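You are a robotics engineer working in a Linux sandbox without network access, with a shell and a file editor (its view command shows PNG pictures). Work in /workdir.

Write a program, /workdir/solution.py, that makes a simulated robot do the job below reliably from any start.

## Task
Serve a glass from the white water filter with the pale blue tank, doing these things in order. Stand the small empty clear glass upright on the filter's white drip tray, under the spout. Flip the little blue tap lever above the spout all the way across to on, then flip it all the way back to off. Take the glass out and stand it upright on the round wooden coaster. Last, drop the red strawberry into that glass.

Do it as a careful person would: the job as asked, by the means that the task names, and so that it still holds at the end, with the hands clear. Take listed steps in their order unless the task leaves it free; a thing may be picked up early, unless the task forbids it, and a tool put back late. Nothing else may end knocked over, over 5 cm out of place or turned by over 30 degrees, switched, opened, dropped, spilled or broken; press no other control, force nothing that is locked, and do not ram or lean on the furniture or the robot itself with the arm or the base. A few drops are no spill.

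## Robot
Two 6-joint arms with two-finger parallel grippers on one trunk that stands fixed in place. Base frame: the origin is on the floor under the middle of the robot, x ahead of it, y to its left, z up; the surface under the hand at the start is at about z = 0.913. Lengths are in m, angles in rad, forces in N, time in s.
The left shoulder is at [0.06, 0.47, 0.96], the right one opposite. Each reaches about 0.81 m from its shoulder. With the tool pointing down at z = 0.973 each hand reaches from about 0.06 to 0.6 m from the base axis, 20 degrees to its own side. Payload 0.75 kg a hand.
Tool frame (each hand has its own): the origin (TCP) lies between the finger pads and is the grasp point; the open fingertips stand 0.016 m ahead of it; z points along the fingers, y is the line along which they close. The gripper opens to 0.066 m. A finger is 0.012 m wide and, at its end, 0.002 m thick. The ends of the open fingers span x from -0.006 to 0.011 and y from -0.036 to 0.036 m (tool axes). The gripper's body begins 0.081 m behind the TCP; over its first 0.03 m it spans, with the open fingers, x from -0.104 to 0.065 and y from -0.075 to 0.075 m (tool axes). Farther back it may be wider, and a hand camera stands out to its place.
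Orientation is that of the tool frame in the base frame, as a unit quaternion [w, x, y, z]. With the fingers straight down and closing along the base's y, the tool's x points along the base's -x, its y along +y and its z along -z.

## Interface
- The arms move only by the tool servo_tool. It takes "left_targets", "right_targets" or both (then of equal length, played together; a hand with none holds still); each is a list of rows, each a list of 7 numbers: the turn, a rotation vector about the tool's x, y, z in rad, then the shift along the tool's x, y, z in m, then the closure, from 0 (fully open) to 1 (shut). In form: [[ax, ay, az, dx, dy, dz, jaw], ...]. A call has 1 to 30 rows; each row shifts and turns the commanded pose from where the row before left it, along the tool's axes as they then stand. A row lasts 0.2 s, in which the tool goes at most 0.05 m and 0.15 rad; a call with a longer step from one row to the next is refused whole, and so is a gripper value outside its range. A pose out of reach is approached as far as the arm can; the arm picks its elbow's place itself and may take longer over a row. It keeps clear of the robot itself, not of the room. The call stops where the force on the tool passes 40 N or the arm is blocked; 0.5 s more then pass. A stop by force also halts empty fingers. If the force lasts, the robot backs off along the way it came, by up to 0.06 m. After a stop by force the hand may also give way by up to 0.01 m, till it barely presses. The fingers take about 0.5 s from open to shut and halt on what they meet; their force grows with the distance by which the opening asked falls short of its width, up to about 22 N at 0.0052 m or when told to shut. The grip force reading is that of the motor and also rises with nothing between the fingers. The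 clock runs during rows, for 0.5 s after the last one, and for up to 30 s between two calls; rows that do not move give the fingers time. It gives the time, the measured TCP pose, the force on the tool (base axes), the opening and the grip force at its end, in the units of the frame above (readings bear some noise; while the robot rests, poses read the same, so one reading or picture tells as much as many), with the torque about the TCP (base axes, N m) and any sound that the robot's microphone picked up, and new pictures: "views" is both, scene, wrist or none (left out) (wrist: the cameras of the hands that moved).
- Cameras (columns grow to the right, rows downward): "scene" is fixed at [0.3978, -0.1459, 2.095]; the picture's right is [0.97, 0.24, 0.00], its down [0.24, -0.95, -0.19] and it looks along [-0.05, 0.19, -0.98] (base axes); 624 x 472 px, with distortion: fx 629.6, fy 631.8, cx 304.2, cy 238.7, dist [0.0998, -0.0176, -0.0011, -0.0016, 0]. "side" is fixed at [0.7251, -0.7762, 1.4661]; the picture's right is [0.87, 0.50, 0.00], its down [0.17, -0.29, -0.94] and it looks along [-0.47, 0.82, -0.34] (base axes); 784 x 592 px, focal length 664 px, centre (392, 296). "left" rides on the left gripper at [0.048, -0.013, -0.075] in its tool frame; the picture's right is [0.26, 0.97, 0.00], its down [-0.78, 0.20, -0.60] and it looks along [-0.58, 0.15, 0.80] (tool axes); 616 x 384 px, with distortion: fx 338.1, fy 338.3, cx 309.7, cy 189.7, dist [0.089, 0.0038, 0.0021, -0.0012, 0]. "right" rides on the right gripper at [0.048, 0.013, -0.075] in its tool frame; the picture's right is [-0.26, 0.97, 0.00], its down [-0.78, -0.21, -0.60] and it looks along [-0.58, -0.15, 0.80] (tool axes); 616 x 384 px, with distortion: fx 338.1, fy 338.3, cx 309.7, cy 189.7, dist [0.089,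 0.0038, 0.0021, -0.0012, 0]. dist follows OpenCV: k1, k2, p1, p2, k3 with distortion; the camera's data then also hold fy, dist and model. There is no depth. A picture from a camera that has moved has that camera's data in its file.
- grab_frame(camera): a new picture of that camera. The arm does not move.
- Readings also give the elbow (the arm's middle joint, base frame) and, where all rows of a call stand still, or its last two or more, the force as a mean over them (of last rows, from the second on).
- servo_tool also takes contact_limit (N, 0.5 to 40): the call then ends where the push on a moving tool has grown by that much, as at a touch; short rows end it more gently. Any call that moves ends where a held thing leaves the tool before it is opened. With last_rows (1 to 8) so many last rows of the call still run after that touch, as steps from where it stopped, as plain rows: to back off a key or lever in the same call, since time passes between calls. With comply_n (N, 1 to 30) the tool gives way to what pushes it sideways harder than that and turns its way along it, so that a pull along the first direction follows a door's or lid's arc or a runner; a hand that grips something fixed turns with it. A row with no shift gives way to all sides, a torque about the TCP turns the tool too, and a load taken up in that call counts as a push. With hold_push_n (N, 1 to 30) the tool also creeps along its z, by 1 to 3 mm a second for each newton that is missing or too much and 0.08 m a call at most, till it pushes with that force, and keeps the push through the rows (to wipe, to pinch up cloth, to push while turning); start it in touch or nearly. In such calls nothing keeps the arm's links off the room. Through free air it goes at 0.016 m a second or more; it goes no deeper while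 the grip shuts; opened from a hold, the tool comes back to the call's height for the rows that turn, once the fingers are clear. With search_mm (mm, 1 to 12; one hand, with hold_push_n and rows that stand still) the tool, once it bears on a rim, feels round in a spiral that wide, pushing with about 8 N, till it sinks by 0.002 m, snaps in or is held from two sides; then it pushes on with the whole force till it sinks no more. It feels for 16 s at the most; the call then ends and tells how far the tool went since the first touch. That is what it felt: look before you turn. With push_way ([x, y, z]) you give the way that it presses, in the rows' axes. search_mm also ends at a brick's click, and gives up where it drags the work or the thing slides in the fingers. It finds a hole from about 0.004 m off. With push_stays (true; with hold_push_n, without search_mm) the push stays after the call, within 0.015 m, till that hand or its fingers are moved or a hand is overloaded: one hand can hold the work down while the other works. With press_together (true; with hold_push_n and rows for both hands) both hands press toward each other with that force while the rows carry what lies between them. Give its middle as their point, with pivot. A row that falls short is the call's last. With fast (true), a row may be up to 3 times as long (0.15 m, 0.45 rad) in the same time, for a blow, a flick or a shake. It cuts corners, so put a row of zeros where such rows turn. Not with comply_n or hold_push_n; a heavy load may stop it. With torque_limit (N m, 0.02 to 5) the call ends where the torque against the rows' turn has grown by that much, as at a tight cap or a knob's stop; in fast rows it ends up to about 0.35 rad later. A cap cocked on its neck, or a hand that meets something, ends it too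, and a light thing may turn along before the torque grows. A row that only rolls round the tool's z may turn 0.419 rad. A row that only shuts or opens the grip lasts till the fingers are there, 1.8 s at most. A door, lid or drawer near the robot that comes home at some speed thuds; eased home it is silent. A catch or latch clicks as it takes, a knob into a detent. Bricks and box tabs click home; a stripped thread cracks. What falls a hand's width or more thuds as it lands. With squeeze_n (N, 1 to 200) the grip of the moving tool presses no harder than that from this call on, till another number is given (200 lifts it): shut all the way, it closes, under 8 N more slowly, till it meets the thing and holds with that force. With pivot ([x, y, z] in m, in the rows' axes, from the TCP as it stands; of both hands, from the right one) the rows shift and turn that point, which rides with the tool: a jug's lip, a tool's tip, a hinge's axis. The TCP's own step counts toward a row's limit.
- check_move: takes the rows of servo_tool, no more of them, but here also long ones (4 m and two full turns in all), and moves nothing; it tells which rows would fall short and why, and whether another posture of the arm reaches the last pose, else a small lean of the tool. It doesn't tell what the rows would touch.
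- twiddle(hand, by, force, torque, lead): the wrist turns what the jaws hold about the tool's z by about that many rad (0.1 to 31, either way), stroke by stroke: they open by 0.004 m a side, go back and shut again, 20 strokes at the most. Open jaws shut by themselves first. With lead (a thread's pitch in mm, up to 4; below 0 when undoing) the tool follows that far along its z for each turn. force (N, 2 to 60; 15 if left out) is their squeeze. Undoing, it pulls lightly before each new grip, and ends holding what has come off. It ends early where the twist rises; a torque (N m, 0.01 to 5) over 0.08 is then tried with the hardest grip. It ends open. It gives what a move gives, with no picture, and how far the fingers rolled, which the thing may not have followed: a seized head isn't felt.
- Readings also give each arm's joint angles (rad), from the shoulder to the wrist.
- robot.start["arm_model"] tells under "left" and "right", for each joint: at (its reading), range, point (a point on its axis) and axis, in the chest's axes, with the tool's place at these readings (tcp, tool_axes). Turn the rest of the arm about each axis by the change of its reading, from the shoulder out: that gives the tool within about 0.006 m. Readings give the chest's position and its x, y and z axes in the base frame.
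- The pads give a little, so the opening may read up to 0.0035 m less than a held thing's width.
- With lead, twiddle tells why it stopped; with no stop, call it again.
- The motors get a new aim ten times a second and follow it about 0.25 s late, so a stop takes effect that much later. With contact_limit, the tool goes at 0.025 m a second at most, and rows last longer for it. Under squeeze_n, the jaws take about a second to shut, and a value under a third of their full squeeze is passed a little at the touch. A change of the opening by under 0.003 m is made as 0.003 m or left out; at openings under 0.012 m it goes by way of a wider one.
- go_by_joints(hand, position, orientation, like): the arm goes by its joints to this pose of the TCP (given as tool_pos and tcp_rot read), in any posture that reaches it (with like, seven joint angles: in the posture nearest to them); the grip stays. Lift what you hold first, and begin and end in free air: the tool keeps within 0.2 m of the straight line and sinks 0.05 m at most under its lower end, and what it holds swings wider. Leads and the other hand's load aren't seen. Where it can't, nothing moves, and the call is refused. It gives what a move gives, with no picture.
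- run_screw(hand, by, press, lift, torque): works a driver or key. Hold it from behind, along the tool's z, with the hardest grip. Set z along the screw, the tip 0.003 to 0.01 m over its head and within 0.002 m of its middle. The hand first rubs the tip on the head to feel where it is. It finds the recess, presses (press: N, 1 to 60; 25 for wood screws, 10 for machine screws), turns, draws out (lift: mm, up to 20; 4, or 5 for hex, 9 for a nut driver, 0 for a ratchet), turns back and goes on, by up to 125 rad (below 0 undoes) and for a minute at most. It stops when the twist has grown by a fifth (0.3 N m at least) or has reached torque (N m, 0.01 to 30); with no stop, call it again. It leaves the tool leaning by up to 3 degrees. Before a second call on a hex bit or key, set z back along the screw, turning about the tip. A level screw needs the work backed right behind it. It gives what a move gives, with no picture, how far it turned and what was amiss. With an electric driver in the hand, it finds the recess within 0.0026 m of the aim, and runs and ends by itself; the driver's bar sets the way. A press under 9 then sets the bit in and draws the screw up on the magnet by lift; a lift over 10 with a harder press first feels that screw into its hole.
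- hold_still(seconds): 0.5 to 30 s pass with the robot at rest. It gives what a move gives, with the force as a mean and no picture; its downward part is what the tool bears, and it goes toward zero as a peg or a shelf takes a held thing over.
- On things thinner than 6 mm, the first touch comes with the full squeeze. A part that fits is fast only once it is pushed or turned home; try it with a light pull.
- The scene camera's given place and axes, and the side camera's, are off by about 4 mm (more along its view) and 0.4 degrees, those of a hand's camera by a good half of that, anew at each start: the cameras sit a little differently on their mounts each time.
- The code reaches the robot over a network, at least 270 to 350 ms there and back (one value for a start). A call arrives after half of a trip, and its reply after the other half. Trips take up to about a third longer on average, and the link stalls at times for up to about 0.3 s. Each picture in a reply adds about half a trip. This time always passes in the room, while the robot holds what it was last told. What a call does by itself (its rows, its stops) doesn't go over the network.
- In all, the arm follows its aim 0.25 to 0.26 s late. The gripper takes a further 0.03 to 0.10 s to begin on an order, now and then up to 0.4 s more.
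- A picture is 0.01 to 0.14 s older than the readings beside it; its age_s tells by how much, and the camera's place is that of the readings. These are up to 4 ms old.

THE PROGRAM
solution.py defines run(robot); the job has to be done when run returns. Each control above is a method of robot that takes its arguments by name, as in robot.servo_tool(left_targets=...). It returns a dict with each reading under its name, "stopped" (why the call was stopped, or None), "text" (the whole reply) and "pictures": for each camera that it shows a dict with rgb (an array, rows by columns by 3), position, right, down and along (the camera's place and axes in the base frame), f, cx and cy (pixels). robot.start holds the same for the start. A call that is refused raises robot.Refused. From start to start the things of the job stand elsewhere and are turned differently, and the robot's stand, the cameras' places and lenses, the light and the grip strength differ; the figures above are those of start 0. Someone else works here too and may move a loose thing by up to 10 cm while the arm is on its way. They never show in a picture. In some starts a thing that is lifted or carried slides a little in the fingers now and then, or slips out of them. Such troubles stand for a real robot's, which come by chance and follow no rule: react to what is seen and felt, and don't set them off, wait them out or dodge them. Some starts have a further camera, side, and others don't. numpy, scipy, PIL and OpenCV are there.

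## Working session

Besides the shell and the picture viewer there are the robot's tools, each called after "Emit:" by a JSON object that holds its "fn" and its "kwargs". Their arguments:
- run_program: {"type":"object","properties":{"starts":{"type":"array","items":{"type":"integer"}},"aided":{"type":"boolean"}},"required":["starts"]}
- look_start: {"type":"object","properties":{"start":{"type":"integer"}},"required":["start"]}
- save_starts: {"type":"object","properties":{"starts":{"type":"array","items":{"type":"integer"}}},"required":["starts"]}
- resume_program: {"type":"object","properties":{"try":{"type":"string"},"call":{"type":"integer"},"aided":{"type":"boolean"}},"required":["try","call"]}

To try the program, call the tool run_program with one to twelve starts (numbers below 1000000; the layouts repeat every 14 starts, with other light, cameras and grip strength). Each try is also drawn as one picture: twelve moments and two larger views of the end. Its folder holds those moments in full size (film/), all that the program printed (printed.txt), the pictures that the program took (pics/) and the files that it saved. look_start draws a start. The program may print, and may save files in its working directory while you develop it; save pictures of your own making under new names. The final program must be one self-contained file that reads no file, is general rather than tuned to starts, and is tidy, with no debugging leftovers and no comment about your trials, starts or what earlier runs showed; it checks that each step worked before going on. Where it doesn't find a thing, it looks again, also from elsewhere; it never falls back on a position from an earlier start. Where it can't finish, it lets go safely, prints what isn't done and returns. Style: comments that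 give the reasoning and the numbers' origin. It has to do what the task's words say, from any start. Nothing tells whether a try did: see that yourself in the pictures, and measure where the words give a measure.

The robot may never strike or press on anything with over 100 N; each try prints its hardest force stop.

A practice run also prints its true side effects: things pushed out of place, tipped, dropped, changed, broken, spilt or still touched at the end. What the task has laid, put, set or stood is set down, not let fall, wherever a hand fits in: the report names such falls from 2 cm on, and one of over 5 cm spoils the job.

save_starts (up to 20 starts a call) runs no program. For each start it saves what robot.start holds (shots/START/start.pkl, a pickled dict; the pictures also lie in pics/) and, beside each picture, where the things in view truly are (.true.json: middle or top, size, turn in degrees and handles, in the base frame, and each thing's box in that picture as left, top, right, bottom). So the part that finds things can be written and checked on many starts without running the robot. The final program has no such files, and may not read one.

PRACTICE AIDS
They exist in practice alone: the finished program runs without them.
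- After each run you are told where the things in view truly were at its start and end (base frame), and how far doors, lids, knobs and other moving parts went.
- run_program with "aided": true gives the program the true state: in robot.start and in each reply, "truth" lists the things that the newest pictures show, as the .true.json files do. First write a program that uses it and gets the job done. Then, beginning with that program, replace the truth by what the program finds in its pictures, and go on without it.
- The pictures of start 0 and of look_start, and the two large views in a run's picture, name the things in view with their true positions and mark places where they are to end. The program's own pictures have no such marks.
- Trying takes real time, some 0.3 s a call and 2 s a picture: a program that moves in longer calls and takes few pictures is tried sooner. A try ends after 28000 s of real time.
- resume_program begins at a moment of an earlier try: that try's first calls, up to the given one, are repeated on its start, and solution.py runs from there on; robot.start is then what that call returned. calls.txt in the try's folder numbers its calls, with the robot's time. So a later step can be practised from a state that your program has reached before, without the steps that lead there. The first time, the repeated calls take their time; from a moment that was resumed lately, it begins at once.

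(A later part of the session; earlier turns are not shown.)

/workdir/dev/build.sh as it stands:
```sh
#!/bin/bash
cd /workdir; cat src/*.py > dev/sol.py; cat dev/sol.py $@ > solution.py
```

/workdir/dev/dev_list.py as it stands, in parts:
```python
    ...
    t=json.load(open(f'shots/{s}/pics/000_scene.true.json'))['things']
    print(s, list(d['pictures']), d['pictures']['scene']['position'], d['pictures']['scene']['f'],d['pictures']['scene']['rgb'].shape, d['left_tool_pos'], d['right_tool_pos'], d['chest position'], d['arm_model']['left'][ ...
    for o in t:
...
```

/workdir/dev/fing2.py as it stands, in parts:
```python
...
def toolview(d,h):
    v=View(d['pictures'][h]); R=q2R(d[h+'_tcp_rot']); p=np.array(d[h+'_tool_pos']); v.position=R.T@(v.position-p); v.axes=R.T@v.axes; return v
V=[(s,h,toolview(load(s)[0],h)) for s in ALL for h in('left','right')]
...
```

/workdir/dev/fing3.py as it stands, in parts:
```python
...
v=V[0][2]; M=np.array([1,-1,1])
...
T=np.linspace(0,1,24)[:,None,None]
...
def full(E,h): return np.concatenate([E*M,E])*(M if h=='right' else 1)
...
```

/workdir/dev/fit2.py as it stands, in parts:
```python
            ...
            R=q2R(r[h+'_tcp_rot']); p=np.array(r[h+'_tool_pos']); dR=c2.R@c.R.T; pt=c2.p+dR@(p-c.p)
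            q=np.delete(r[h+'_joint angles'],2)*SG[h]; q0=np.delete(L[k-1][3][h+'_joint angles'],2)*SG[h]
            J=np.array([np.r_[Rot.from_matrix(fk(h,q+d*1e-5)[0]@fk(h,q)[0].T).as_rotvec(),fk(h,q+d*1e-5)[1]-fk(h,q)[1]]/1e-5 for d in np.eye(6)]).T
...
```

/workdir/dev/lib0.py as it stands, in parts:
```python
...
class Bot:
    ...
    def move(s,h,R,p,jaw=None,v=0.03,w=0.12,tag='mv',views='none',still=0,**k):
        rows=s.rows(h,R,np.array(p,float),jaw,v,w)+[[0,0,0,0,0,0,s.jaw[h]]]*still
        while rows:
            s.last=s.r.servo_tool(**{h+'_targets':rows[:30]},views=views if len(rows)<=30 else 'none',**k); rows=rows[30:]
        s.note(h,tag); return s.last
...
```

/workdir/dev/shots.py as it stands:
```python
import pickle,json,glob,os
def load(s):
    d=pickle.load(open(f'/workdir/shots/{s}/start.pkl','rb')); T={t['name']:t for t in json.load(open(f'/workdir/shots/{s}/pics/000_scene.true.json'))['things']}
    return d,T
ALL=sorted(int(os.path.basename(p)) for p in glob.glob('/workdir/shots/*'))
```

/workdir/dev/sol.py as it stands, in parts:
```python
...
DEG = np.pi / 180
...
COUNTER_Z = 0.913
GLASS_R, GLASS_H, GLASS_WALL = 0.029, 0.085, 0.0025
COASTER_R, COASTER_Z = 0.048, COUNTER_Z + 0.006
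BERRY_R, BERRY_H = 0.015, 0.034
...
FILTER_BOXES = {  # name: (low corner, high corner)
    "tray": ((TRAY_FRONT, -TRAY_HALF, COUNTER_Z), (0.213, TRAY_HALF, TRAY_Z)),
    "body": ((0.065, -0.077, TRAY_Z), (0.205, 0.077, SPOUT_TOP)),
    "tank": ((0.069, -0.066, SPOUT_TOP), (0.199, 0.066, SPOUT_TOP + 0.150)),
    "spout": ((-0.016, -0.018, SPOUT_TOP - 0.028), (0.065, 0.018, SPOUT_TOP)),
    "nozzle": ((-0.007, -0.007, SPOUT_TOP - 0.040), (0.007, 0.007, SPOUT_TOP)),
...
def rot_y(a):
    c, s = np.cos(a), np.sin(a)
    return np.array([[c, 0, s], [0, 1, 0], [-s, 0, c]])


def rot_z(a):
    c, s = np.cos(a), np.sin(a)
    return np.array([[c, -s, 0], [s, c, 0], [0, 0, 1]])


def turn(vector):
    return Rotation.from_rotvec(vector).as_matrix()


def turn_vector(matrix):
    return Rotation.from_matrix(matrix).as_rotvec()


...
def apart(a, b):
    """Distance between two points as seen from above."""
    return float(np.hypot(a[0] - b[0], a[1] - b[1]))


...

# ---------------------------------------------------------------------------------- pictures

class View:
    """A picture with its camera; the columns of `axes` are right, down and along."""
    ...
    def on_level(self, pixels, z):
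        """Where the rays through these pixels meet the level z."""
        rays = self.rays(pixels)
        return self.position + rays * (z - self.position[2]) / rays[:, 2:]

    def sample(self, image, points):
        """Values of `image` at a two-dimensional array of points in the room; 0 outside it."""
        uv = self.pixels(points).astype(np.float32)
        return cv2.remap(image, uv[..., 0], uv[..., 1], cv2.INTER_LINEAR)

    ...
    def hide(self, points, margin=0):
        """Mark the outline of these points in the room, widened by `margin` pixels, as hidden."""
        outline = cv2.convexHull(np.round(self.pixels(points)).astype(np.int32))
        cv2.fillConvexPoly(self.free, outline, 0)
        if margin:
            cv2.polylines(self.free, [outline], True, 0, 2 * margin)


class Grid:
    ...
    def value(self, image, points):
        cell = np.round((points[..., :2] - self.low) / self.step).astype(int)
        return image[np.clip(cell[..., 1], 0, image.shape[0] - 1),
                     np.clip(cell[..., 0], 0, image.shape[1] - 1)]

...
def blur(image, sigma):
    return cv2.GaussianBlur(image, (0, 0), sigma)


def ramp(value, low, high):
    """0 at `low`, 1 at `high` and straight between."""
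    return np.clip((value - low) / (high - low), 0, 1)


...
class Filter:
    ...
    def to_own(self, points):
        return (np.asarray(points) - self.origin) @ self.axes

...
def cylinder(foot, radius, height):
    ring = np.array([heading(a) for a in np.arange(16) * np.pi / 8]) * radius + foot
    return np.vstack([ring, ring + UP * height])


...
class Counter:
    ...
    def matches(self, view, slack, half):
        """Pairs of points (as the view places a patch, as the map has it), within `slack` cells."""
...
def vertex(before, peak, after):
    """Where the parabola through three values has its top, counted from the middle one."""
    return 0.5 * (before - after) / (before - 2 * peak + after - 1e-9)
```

```bash
cd /workdir
cat > src/e_arm.py <<'E'


# ---------------------------------------------------------------------------------- the arms

# Link sizes as robot.start["arm_model"] gives them; the upper arm leans forward at angle zero.
UPPER_ARM, UPPER_LEAN, FOREARM, WRIST_TO_TCP = 0.3058, 0.1962, 0.300, 0.1997

# Straight edges of the open finger on the tool's +y side, as pairs of ends in the tool frame.
FINGER_EDGES = np.array([
    [[9.9, 35.6, 10.4], [17.0, 49.3, -23.3]], [[8.9, 31.9, 12.8], [0.7, 31.6, 12.3]],
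    [[0.5, 30.9, 7.3], [-32.5, 47.7, -29.7]], [[4.8, 34.1, -9.7], [11.7, 37.9, -45.6]],
    [[2.0, 34.2, -8.7], [-9.1, 37.1, -39.6]], [[10.4, 33.0, 7.8], [19.0, 37.7, -37.0]]]) / 1000
MIRROR = np.array([1, -1, 1])
OPEN_WIDTH = 0.066


def aim(yaw, dip):
    """Tool axes with the fingers towards `yaw`, `dip` below level, and the camera on top."""
    return rot_z(yaw) @ rot_y(np.pi / 2 + dip) @ rot_z(np.pi)


class Arm:
    """Kinematics of one arm, with joint angles signed as those of the right one."""

    def __init__(self, side, start):
        model = start["arm_model"][side]
        self.side = side
        self.shoulder = np.array(start["chest position"]) + model["point"][1]
        self.signs = np.array([-1, 1, 1, -1, 1, -1]) if side == "left" else np.ones(6)
        self.limits = np.delete(np.array(model["range"]), 2, axis=0)

    def elbow(self, joints):
        return self.shoulder + (rot_z(joints[0]) @ rot_y(joints[1] + UPPER_LEAN))[:, 2] * UPPER_ARM

    def pose(self, joints):
        forearm = rot_z(joints[0]) @ rot_y(joints[1] + joints[2])
        axes = forearm @ rot_z(joints[3]) @ rot_y(joints[4]) @ rot_z(joints[5])
        return axes, self.elbow(joints) + forearm[:, 2] * FOREARM + axes[:, 2] * WRIST_TO_TCP

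    def joints(self, axes, position):
        """Angles with the elbow up and the wrist bent forward, for one pose or an array of them.

        A pose out of reach gives the stretched arm."""
        x, y, z = np.moveaxis(position - axes[..., 2] * WRIST_TO_TCP - self.shoulder, -1, 0)
        span = np.minimum(np.sqrt(x * x + y * y + z * z), UPPER_ARM + FOREARM - 1e-6)
        waist, slope = np.arctan2(y, x), np.arctan2(np.hypot(x, y), z)
        upper = slope - np.arccos((UPPER_ARM ** 2 + span ** 2 - FOREARM ** 2) / (2 * UPPER_ARM * span))
        fore = slope + np.arccos((FOREARM ** 2 + span ** 2 - UPPER_ARM ** 2) / (2 * FOREARM * span))
        forearm = Rotation.from_euler("ZY", np.stack([waist, fore], -1)).as_matrix()
        m = np.swapaxes(forearm, -1, -2) @ axes
        return np.stack([waist, upper - UPPER_LEAN, fore - upper + UPPER_LEAN,
                         np.arctan2(m[..., 1, 2], m[..., 0, 2]), np.arccos(np.clip(m[..., 2, 2], -1, 1)),
                         np.arctan2(m[..., 2, 1], -m[..., 2, 0])], -1)

    def strain(self, joints):
        """A cost for awkward postures; infinite for those that are not to be used.

        With the elbow nearly straight, the joints' friction alone reads as almost the 40 N that
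        stop a move.  With the wrist nearly straight, its two rolls race."""
        room = np.minimum(joints - self.limits[:, 0], self.limits[:, 1] - joints).min(-1)
        elbow, wrist = joints[..., 2], joints[..., 4]
        cost = (4 * ramp(elbow, 62 * DEG, 40 * DEG) ** 2 + 2 * ramp(wrist, 35 * DEG, 12 * DEG) ** 2
                + 2 * ramp(room, 30 * DEG, 8 * DEG) ** 2 + 2 * ramp(elbow, 135 * DEG, 155 * DEG) ** 2)
        unfit = (room < 8 * DEG) | (elbow < 40 * DEG) | (elbow > 155 * DEG) | (wrist < 12 * DEG)
        return np.where(unfit, np.inf, cost)

    def lag(self, joints):
        """Reading minus command of each joint while it turns the minus way and the plus way.

        Shoulder and elbow lag only while they lift, the shoulder more the farther out it holds
        the arm; the others lag a little both ways."""
        out = apart(self.pose(joints)[1], self.shoulder)
        return np.array([[0.15, 0.3 + 3.4 * out, 1.1, 0.2, 0.2, 0.2],
                         [-0.15, 0.05, -0.1, -0.2, -0.2, -0.2]]) * DEG


def between(a, b, step=0.012, angle=0.05):
    """Evenly spaced poses from a (left out) to b."""
    swing = turn_vector(b[0] @ a[0].T)
    count = int(max(np.linalg.norm(b[1] - a[1]) / step, np.linalg.norm(swing) / angle) + 1)
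    return [(turn(swing * t) @ a[0], a[1] + (b[1] - a[1]) * t)
            for t in np.arange(1, count + 1) / count]


def camera_error(view):
    """Shift and turn of a wrist camera on its mount, from where its picture shows the open fingers.

    `view` is placed in the tool frame.  The mount can be off by more than the room beside the glass."""
    grey = np.log(blur(np.float32(view.rgb), 1.0) + 10).mean(2)
    slope = np.dstack([cv2.Sobel(grey, -1, 1, 0), cv2.Sobel(grey, -1, 0, 1)]) / 8
    edges = np.concatenate([FINGER_EDGES, FINGER_EDGES * MIRROR])
    points = np.linspace(edges[:, 0], edges[:, 1], 24, axis=1)
    ends = view.pixels(edges)
    normals = (ends[:, 1] - ends[:, 0])[:, ::-1] * (1, -1)
    normals /= np.linalg.norm(normals, axis=1, keepdims=True)

    # Roughly: the shift, out to five times its usual size, at which most edges show.
    shifts = np.mgrid[-10:10.1, -8:8.1:0.8, -10:10.1].reshape(3, -1).T / 1000
    found = view.sample(blur(slope, 1.2), points[:, ::2].reshape(-1, 3) - shifts[:, None])
    contrast = np.einsum("seki,ei->se", found.reshape(len(shifts), len(edges), 12, 2), normals) / 12
    error = np.r_[shifts[np.tanh(abs(contrast) / 0.02).sum(1).argmax()], 0, 0, 0]

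    # Finely: where the edges truly lie in the picture, in three stretches each.
    position, axes = view.position, view.axes
    view.position = position + error[:3]
    offsets, owners, pixels = np.arange(-4, 4.1, 0.5), [], []
    for edge, line in enumerate(view.pixels(points)):
        for stretch in np.split(line, 3):
            uv = np.float32(stretch[:, None] + offsets[:, None] * normals[edge])
            across = cv2.remap(slope, uv[..., 0], uv[..., 1], cv2.INTER_LINEAR) @ normals[edge]
            strength = abs(across.mean(0))
            k = strength.argmax()
            if 0 < k < len(offsets) - 1 and strength[k] > 0.012:
                owners.append(edge)
                pixels.append(stretch[4] + normals[edge] * (offsets[k] + vertex(*strength[k - 1:k + 2]) / 2))
    view.position = position
    if len(pixels) < 18:
        return None
    rays = view.rays(pixels)

    def misfit(e):
        planes = np.cross(*np.moveaxis(edges[owners] - position - e[:3], 1, 0))
        off = (planes * (rays @ turn(e[3:]).T)).sum(1) / np.linalg.norm(planes, axis=1)
        return np.r_[off * view.lens[0, 0] / 0.5, e[:3] / 0.003, e[3:] / 0.003]

    fit = least_squares(misfit, error, loss="soft_l1", x_scale=0.002)
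    return (turn(fit.x[3:]) @ axes, position + fit.x[:3]) if np.median(abs(fit.fun)) < 1.5 else None


class Hand(Arm):
    """An arm as it is driven: poses given to it and told by it are true ones, in the map's frame."""

    def __init__(self, robot, side):
        super().__init__(side, robot.start)
        self.robot, self.reply = robot, robot.start
        self.command = self.read_pose()
        self.home = self.read_joints()
        self.jaw = 0.0
        self.lag_bias = np.zeros((2, 6))
        self.error = np.zeros(6)  # true minus read: the turn about the tool's axes, then the shift
        self.error_known_at = None  # the joint angles at the last match with the map
        self.mount = None
        self.calibrate(robot.start["pictures"][side])

    def read_pose(self):
        w, x, y, z = self.reply[self.side + "_tcp_rot"]
        return Rotation.from_quat([x, y, z, w]).as_matrix(), np.array(self.reply[self.side + "_tool_pos"])

    def read_joints(self):
        return np.delete(self.reply[self.side + "_joint angles"], 2) * self.signs

    def width(self):
        return self.reply[self.side + "_width"]

    def true_pose(self, error=None):
        error = self.error if error is None else error
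        axes, position = self.read_pose()
        return axes @ turn(error[:3]), position + error[3:]

    def calibrate(self, picture):
        view = View(picture)
        axes, position = self.read_pose()
        view.axes, view.position = axes.T @ view.axes, axes.T @ (view.position - position)
        measured = camera_error(view)
        self.calibrated = measured is not None
        self.mount = measured or (view.axes, view.position)

    # ------------------------------------------------------------------------------ moving

    def swing(self, joints):
        """Go to a posture by the joints; for big turns of the wrist, in free air."""
        axes, position = self.pose(joints)
        x, y, z, w = Rotation.from_matrix(axes).as_quat()
        self.reply = self.robot.go_by_joints(
            hand=self.side, position=position.tolist(), orientation=[w, x, y, z],
            like=np.insert(joints * self.signs, 2, 0).tolist())
        self.command = self.read_pose() if self.reply["stopped"] else (axes, position)
        self.error_known_at = None

    def commands_along(self, poses):
        """Commands that take the true hand through the poses, the joints' lag allowed for."""
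        joints = self.read_joints()
        lag = joints - self.joints(*self.command)
        turned, way, commands = np.zeros(6), np.zeros(6), []
        for axes, position in poses:
            target = self.joints(axes @ turn(self.error[:3]).T, position - self.error[3:])
            step, joints = target - joints, target
            turned = np.where(step * way < 0, 0, turned) + abs(step)
            way = np.where(step == 0, way, np.sign(step))
            minus, plus = self.lag(joints) + self.lag_bias
            # A joint that is to stay within a fifth of a degree is left stuck where it is.
            lag += ramp(turned, 0.05 * DEG, 0.2 * DEG) * (np.where(way > 0, plus, minus) - lag)
            commands.append(self.pose(joints - lag))
        return commands, way * (turned > 0.6 * DEG)

    def send(self, commands, jaw=None, look=False, **options):
        """Play commanded poses, one a row; False if the robot stopped short."""
        self.jaw = self.jaw if jaw is None else jaw
        rows = []
        for command in commands:
            for axes, position in between(self.command, command, 0.045, 0.14):
                before, origin = self.command
                rows.append([*turn_vector(before.T @ axes).tolist(),
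                             *(before.T @ (position - origin)).tolist(), float(self.jaw)])
                self.command = axes, position
        for first in range(0, len(rows), 30):
            views = "wrist" if look and first + 30 >= len(rows) else "none"
            self.reply = self.robot.servo_tool(**{self.side + "_targets": rows[first:first + 30]},
                                               views=views, **options)
            if self.reply["stopped"]:
                self.command = self.read_pose()
                return False
        return True

    def move(self, *poses, step=0.02, look=False, learn=True):
        """Move along straight lines through true poses, `step` a row."""
        stations = [self.true_pose(), *poses]
        path = [p for a, b in zip(stations, stations[1:]) for p in between(a, b, step, 4 * step)]
        commands, ways = self.commands_along(path)
        done = self.send(commands, look=look)
        if done and learn:  # joints that have just been turning show their lag under today's load
            joints = self.read_joints()
            extra = joints - self.joints(*self.command) - self.lag(joints)
            self.lag_bias += 0.5 * np.array([ways < 0, ways > 0]) * (
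                np.clip(extra, -DEG, DEG) - self.lag_bias)
        return done

    def grip(self, width, look=False, **options):
        """Set the fingers to this opening and give them time."""
        jaw = float(np.clip(1 - width / OPEN_WIDTH, 0, 1))
        return self.send([self.command] * 2, jaw, look, **options)

    # ------------------------------------------------------------------------------ seeing

    def place_camera(self, view, error):
        axes, position = self.true_pose(error)
        view.axes, view.position = axes @ self.mount[0], position + axes @ self.mount[1]

    def finger_outlines(self):
        """Corner points of the two fingers in the tool frame."""
        corners = np.array([[11, 32, 15], [11, 37, 15], [-2, 31, 15], [-3, 36, 14], [19, 37, -40],
                            [19, 52, -26], [-36, 48, -32], [-30, 40, -45], [-20, 66, -30]]) / 1000
        corners[:, 1] += (self.width() - OPEN_WIDTH) / 2
        return corners, corners * MIRROR

    def look(self, counter, outlines=()):
        """The newest wrist picture, truly placed; `outlines` are things that hide the counter."""
        picture = self.reply["pictures"].pop(self.side, None)
        picture = picture or self.robot.grab_frame(camera=self.side)["pictures"][self.side]
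        if not self.calibrated and self.jaw == 0:
            self.calibrate(picture)
        view = View(picture)
        view.axes, view.position = self.mount
        for outline in self.finger_outlines():
            view.hide(outline, 3)
        joints = self.read_joints()
        near = self.error_known_at is not None and abs(joints - self.error_known_at).max() < 0.6
        error = self.match(view, counter, outlines, wide=False) if near else None
        error = self.match(view, counter, outlines, wide=True) if error is None else error
        view.matched = error is not None
        if view.matched:
            self.error, self.error_known_at = error, joints
        self.place_camera(view, self.error)
        return view

    def match(self, view, counter, outlines, wide):
        """The reading's error at which the picture lies on the map, or None if it won't.

        A wide search allows for the whole error of the readings; a narrow one for its change in a
        move, and stays under half a tile so that it cannot slip to the next one."""
        error, fingers = self.error, view.free
        doubt = np.repeat([5 * DEG, 0.015] if wide else [1.2 * DEG, 0.004], 3)
        for slack, half in ((24, 17), (5, 12), (3, 12)) if wide else ((5, 11), (3, 11)):
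            self.place_camera(view, error)
            view.free = fingers.copy()
            for outline in outlines:
                view.hide(outline, 4)
            pairs = counter.matches(view, slack, half)
            view.free = fingers
            if len(pairs) >= 10 and slack > 5:
                agree = cv2.findHomography(pairs[:, :2], pairs[:, 2:], cv2.RANSAC, 0.003)[1]
                pairs = pairs[agree.ravel() > 0]
            if len(pairs) < 10:
                return None
            pixels = view.pixels(np.c_[pairs[:, :2], np.full(len(pairs), COUNTER_Z)])

            def misfit(e):
                self.place_camera(view, e)
                off = (view.on_level(pixels, COUNTER_Z)[:, :2] - pairs[:, 2:]).ravel() / 0.001
                # Patches overlap about ninefold, so each counts a third as much as it seems to.
                return np.r_[np.sign(off) * np.sqrt(np.log1p(off ** 2)) / 2, (e - self.error) / doubt]

            error = least_squares(misfit, error, x_scale=doubt).x
            self.place_camera(view, error)
            good = np.linalg.norm(view.on_level(pixels, COUNTER_Z)[:, :2] - pairs[:, 2:], axis=1) < 0.0013
        self.match_note = (wide, int(good.sum()), len(good))
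        trusted = good.sum() >= (25 if wide else 12) and good.mean() > 0.5
        plausible = np.linalg.norm(error[:3]) < 14 * DEG and np.linalg.norm(error[3:]) < 0.055
        return error if trusted and plausible else None
E
cat > src/f_plan.py <<'E'


# ---------------------------------------------------------------------------------- planning

def hand_balls(side, width):
    """Balls that fill the hand, as rows of x, y, z and radius in the tool frame; fingertips first."""
    finger = np.array([[3, 3, 9, 7], [2, 8, -10, 12], [11, 13, -35, 12], [-15, 16, -35, 13],
                       [13, 22, -62, 18], [-20, 22, -62, 18]]) / 1000 + (0, width / 2, 0, 0)
    fingers = np.stack([finger, finger * (1, -1, 1, 1)], 1).reshape(-1, 4)
    rail = [[x, y, -102, 24] for x in (-14, 8) for y in (-54, 0, 54)]
    camera = [[53, -14 if side == "left" else 14, -82, 12]]
    housing = [[-88, y, -117, 26] for y in (-10, 10)] + [[-55, 0, -118, 18]]
    wrist = [[0, 0, -150, 36], [0, 0, -200, 36]]
    return np.vstack([fingers, np.array(rail + camera + housing + wrist) / 1000])


def box_gap(points, low, high):
    out = np.maximum(np.array(low) - points, points - np.array(high))
    return np.linalg.norm(np.maximum(out, 0), axis=-1) + np.minimum(out.max(-1), 0)


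def cylinder_gap(points, foot, radius, height):
    out = np.stack([np.linalg.norm(points[..., :2] - foot[:2], axis=-1) - radius,
                    points[..., 2] - foot[2] - height], -1)
    return np.linalg.norm(np.maximum(out, 0), axis=-1) + np.minimum(out.max(-1), 0)


class Thing:
    """A loose, round thing; `foot` is the middle of its underside."""

    def __init__(self, name, radius, height, foot=None):
        self.name, self.radius, self.height, self.foot = name, radius, height, foot

    def outline(self):
        return cylinder(self.foot, self.radius, self.height)


class Room:
    """What is known to stand on the counter, and how near a hand would come to it."""

    CLUTTER_TOP = COUNTER_Z + 0.19  # heights are not seen from above: take that of a tall jug

    def __init__(self, water_filter):
        self.filter, self.counter = water_filter, None
        self.glass = Thing("glass", GLASS_R, GLASS_H)
        self.coaster = Thing("coaster", COASTER_R, COASTER_Z - COUNTER_Z)
        self.berry = Thing("strawberry", BERRY_R, BERRY_H)

    def things(self, but=()):
        return [t for t in (self.glass, self.coaster, self.berry) if t.foot is not None and t not in but]

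    def outlines(self, but=()):
        return [self.filter.corners(part) for part in FILTER_BOXES] + [t.outline() for t in self.things(but)]

    def crowding(self, centres, radii, but=(), floor_from=0):
        """Cost of balls (last axis but one) coming near things; infinite where one would touch.

        The first `floor_from` balls are meant to come close to what they are over."""
        own = self.filter.to_own(centres)
        gaps = [(box_gap(own, *box), 0.022, part == "tray")
                for part, box in FILTER_BOXES.items() if part not in but]
        gaps += [(cylinder_gap(centres, t.foot, t.radius, t.height), 0.03, t is self.coaster)
                 for t in self.things(but)]
        gaps.append((centres[..., 2] - COUNTER_Z, 0.025, True))
        cost = 0
        for gap, wanted, low in gaps:
            gap = (gap - radii)[..., floor_from if low else 0:].min(-1)
            cost = cost + np.where(gap < 0.003, np.inf, 3 * ramp(gap, wanted, 0) ** 2)
        # The clutter's outlines are too wide rather than too narrow, so they only cost.
        beside = self.counter.grid.value(self.counter.clutter_gap, centres)
        gap = (np.hypot(beside, np.maximum(centres[..., 2] - self.CLUTTER_TOP, 0)) - radii).min(-1)
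        return cost + 12 * ramp(gap, 0.04, -0.03) ** 2

    def cost(self, hand, poses, width=OPEN_WIDTH, but=(), load=None):
        """Cost of each pose for a hand that carries `load`, a ball given as in `hand_balls`."""
        axes, positions = (np.array(part) for part in zip(*poses))
        balls = hand_balls(hand.side, width)
        balls = balls if load is None else np.vstack([load, balls])
        centres = positions[:, None] + np.einsum("nij,bj->nbi", axes, balls[:, :3])
        low_balls = 4 + (0 if load is None else len(load))
        return hand.strain(hand.joints(axes, positions)) + self.crowding(centres, balls[:, 3], but, low_balls)

    def route(self, hand, start, end, **hand_state):
        """The cheapest way between two poses, straight or by one corner: (cost, poses to pass)."""
        middle = turn(turn_vector(end[0] @ start[0].T) / 2) @ start[0], (start[1] + end[1]) / 2
        options = [[end]]
        rises = (0,) if hand_state.get("load") is not None else (0, 0.06, 0.12)
        for dx, dy, dz in itertools.product((0, -0.05, -0.1, -0.16, 0.05, 0.1), (0, -0.07, 0.07), rises):
            options.append([(middle[0], middle[1] + (dx, dy, dz)), end])
        best = np.inf, None
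        for corners in options:
            stations = [start, *corners]
            length = sum(np.linalg.norm(b[1] - a[1]) for a, b in zip(stations, corners))
            if 4 * length >= best[0]:
                continue
            path = [p for a, b in zip(stations, corners) for p in between(a, b, 0.015, 0.08)]
            joints = hand.joints(*(np.array(part) for part in zip(start, *path)))
            if abs(np.diff(joints, axis=0)).max() > 0.6:  # the wrist would have to flip on the way
                continue
            costs = self.cost(hand, path, **hand_state)[1:]
            cost = 4 * length + (costs.max() + costs.mean() if len(costs) else 0)
            if cost < best[0]:
                best = cost, corners
        return best
E
dev/build.sh; cat > dev/t_cal.py <<'E'
from sol import *
from shots import *
import time
X=np.load('dev/fing.npz')['X']; D=[]
class R: pass
t=time.time()
for i,s in enumerate(ALL[:60]):
    r=R(); r.start=load(s)[0]
    for k,h in enumerate(('left','right')):
        H=Hand(r,h); a,p=H.read_pose(); v=View(r.start['pictures'][h])
        if not H.calibrated: print('fail',s,h); continue
        D.append(H.mount[1]-a.T@(v.position-p)-X[2*i+k,:3])
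print(np.std(D,0)*1e3,np.abs(D).max(0)*1e3,(time.time()-t)/120)
q=H.read_joints(); print(H.pose(q)[1],H.joints(*H.pose(q))-q)
E
python3 dev/t_cal.py
```

```text
[0.04541621 0.07640823 0.10491678] [0.13651084 0.1985658  0.73314172] 0.08715221285820007
[ 0.30040776 -0.46942218  1.15776494] [ 0.00000000e+00  5.55111512e-17 -2.22044605e-16  0.00000000e+00
  0.00000000e+00  0.00000000e+00]
```

```bash
cd /workdir && cat dev/build.sh && wc -l src/*.py && cat src/a_head.py src/b_view.py
```

```text
#!/bin/bash
cd /workdir; cat src/*.py > dev/sol.py; cat dev/sol.py $@ > solution.py
   79 src/a_head.py
  111 src/b_view.py
  147 src/c_find.py
  100 src/d_counter.py
  299 src/e_arm.py
  104 src/f_plan.py
  840 total
"""Serve a glass from the water filter, stand it on the coaster and drop the strawberry into it.

The joint readings can be two centimetres and several degrees off, while the open fingers clear
the glass by only 4 mm a side.  So every wrist picture is matched against the counter's pattern
in the overhead picture.  That puts the hand and the things into one frame, and the hand is
steered in that frame.

The hands work rolled half a turn, wrist camera on top: it then looks down into the glass and
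shows its rim as a clear ring, whether the glass is held or standing.

Lengths are in metres and angles in radians.
"""
import itertools

import cv2
import numpy as np
from scipy.optimize import least_squares, minimize
from scipy.spatial.transform import Rotation

DEG = np.pi / 180
UP = np.array([0.0, 0.0, 1.0])

# Sizes of the things.  The filter's are in its own frame: origin at the middle of the tray's
# grille, which is under the spout, and x from there towards the tank.
COUNTER_Z = 0.913
GLASS_R, GLASS_H, GLASS_WALL = 0.029, 0.085, 0.0025
COASTER_R, COASTER_Z = 0.048, COUNTER_Z + 0.006
BERRY_R, BERRY_H = 0.015, 0.034
TRAY_Z, TRAY_FRONT, TRAY_HALF, GRILLE_R = COUNTER_Z + 0.016, -0.072, 0.083, 0.050
SPOUT_TOP = COUNTER_Z + 0.170
FILTER_BOXES = {  # name: (low corner, high corner)
    "tray": ((TRAY_FRONT, -TRAY_HALF, COUNTER_Z), (0.213, TRAY_HALF, TRAY_Z)),
    "body": ((0.065, -0.077, TRAY_Z), (0.205, 0.077, SPOUT_TOP)),
    "tank": ((0.069, -0.066, SPOUT_TOP), (0.199, 0.066, SPOUT_TOP + 0.150)),
    "spout": ((-0.016, -0.018, SPOUT_TOP - 0.028), (0.065, 0.018, SPOUT_TOP)),
    "nozzle": ((-0.007, -0.007, SPOUT_TOP - 0.040), (0.007, 0.007, SPOUT_TOP)),
    "lever": ((0.009, -0.005, SPOUT_TOP), (0.032, 0.005, SPOUT_TOP + 0.023)),
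}
LEVER_PIVOT = np.array([0.020, 0.0, SPOUT_TOP])
LEVER_LEAN = 19 * DEG  # off leans this far towards the tank, on as far away from it


class Trouble(Exception):
    """A step did not work out; the text says what was seen."""


def rot_y(a):
    c, s = np.cos(a), np.sin(a)
    return np.array([[c, 0, s], [0, 1, 0], [-s, 0, c]])


def rot_z(a):
    c, s = np.cos(a), np.sin(a)
    return np.array([[c, -s, 0], [s, c, 0], [0, 0, 1]])


def turn(vector):
    return Rotation.from_rotvec(vector).as_matrix()


def turn_vector(matrix):
    return Rotation.from_matrix(matrix).as_rotvec()


def heading(yaw):
    return np.array([np.cos(yaw), np.sin(yaw), 0.0])


def at_height(point, z):
    return np.array([point[0], point[1], z])


def apart(a, b):
    """Distance between two points as seen from above."""
    return float(np.hypot(a[0] - b[0], a[1] - b[1]))


def box_corners(low, high):
    return np.array(list(itertools.product(*zip(low, high))))


# ---------------------------------------------------------------------------------- pictures

class View:
    """A picture with its camera; the columns of `axes` are right, down and along."""

    def __init__(self, picture):
        self.rgb = np.ascontiguousarray(picture["rgb"])
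        self.position = np.array(picture["position"], float)
        u, _, v = np.linalg.svd(np.array([picture[k] for k in ("right", "down", "along")]).T)
        self.axes = u @ v
        self.lens = np.array([[picture["f"], 0, picture["cx"]],
                              [0, picture.get("fy", picture["f"]), picture["cy"]], [0, 0, 1.0]])
        self.dist = np.array(picture.get("dist", np.zeros(5)), float)
        self.free = np.full(self.rgb.shape[:2], 255, np.uint8)  # 0 where the robot hides the room

    def pixels(self, points):
        local = (np.asarray(points) - self.position) @ self.axes
        depth = np.maximum(local[..., 2], 1e-4)
        x, y = np.clip(local[..., 0] / depth, -3, 3), np.clip(local[..., 1] / depth, -3, 3)
        r2 = x * x + y * y
        k1, k2, p1, p2 = self.dist[:4]
        inside = np.minimum(r2, 1.6)  # the polynomial only holds up to the picture's corners
        gain = 1 + k1 * inside + k2 * inside ** 2
        u = x * gain + 2 * p1 * x * y + p2 * (r2 + 2 * x * x)
        v = y * gain + p1 * (r2 + 2 * y * y) + 2 * p2 * x * y
        return np.stack([u, v], -1) * np.diag(self.lens)[:2] + self.lens[:2, 2]

    def rays(self, pixels):
        flat = cv2.undistortPoints(np.array(pixels, float).reshape(-1, 1, 2), self.lens, self.dist)
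        return np.c_[flat[:, 0], np.ones(len(flat))] @ self.axes.T

    def on_level(self, pixels, z):
        """Where the rays through these pixels meet the level z."""
        rays = self.rays(pixels)
        return self.position + rays * (z - self.position[2]) / rays[:, 2:]

    def sample(self, image, points):
        """Values of `image` at a two-dimensional array of points in the room; 0 outside it."""
        uv = self.pixels(points).astype(np.float32)
        return cv2.remap(image, uv[..., 0], uv[..., 1], cv2.INTER_LINEAR)

    def pixel_size(self, point):
        return float(np.linalg.norm(point - self.position) / self.lens[0, 0])

    def hide(self, points, margin=0):
        """Mark the outline of these points in the room, widened by `margin` pixels, as hidden."""
        outline = cv2.convexHull(np.round(self.pixels(points)).astype(np.int32))
        cv2.fillConvexPoly(self.free, outline, 0)
        if margin:
            cv2.polylines(self.free, [outline], True, 0, 2 * margin)


class Grid:
    """A level raster over the counter; rows run along y and columns along x."""

    def __init__(self, low, high, step):
        self.low, self.step = np.array(low[:2], float), step
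        self.x, self.y = np.meshgrid(np.arange(low[0], high[0], step),
                                     np.arange(low[1], high[1], step))

    @classmethod
    def around(cls, point, reach, step):
        return cls(np.array(point[:2]) - reach, np.array(point[:2]) + reach, step)

    def plan(self, view, z):
        """The picture as a map of the level z, and where that map is valid."""
        points = np.dstack([self.x, self.y, np.full_like(self.x, z)])
        fine = self.step / (abs(view.position[2] - z) / view.lens[0, 0])
        rgb = blur(view.rgb, 0.45 * fine) if fine > 1.3 else view.rgb
        return view.sample(rgb, points).astype(np.float32), view.sample(view.free, points) > 250

    def distance(self, point):
        return np.hypot(self.x - point[0], self.y - point[1])

    def value(self, image, points):
        cell = np.round((points[..., :2] - self.low) / self.step).astype(int)
        return image[np.clip(cell[..., 1], 0, image.shape[0] - 1),
                     np.clip(cell[..., 0], 0, image.shape[1] - 1)]

    def peaks(self, score, z, count, spacing):
        """The best places of a score map, best first, as (score, point)."""
        score, found = score.copy(), []
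        for _ in range(count):
            cell = np.unravel_index(score.argmax(), score.shape)
            point = np.array([self.x[cell], self.y[cell], z])
            found.append((float(score[cell]), point))
            score[self.distance(point) < spacing] = -np.inf
        return found

    def disc_mean(self, image, inner, outer):
        """The mean of `image` over a ring about each cell."""
        n = int(outer / self.step) + 1
        r = np.hypot(*np.mgrid[-n:n + 1, -n:n + 1]) * self.step
        kernel = ((r >= inner) & (r <= outer)).astype(np.float32)
        return cv2.filter2D(image.astype(np.float32), -1, kernel / kernel.sum())


def blur(image, sigma):
    return cv2.GaussianBlur(image, (0, 0), sigma)


def ramp(value, low, high):
    """0 at `low`, 1 at `high` and straight between."""
    return np.clip((value - low) / (high - low), 0, 1)


def work_grid(step):
    """All of the counter that the hands can reach, with room for the outline of a thing."""
    return Grid((0.20, -0.66), (0.80, 0.66), step)
```

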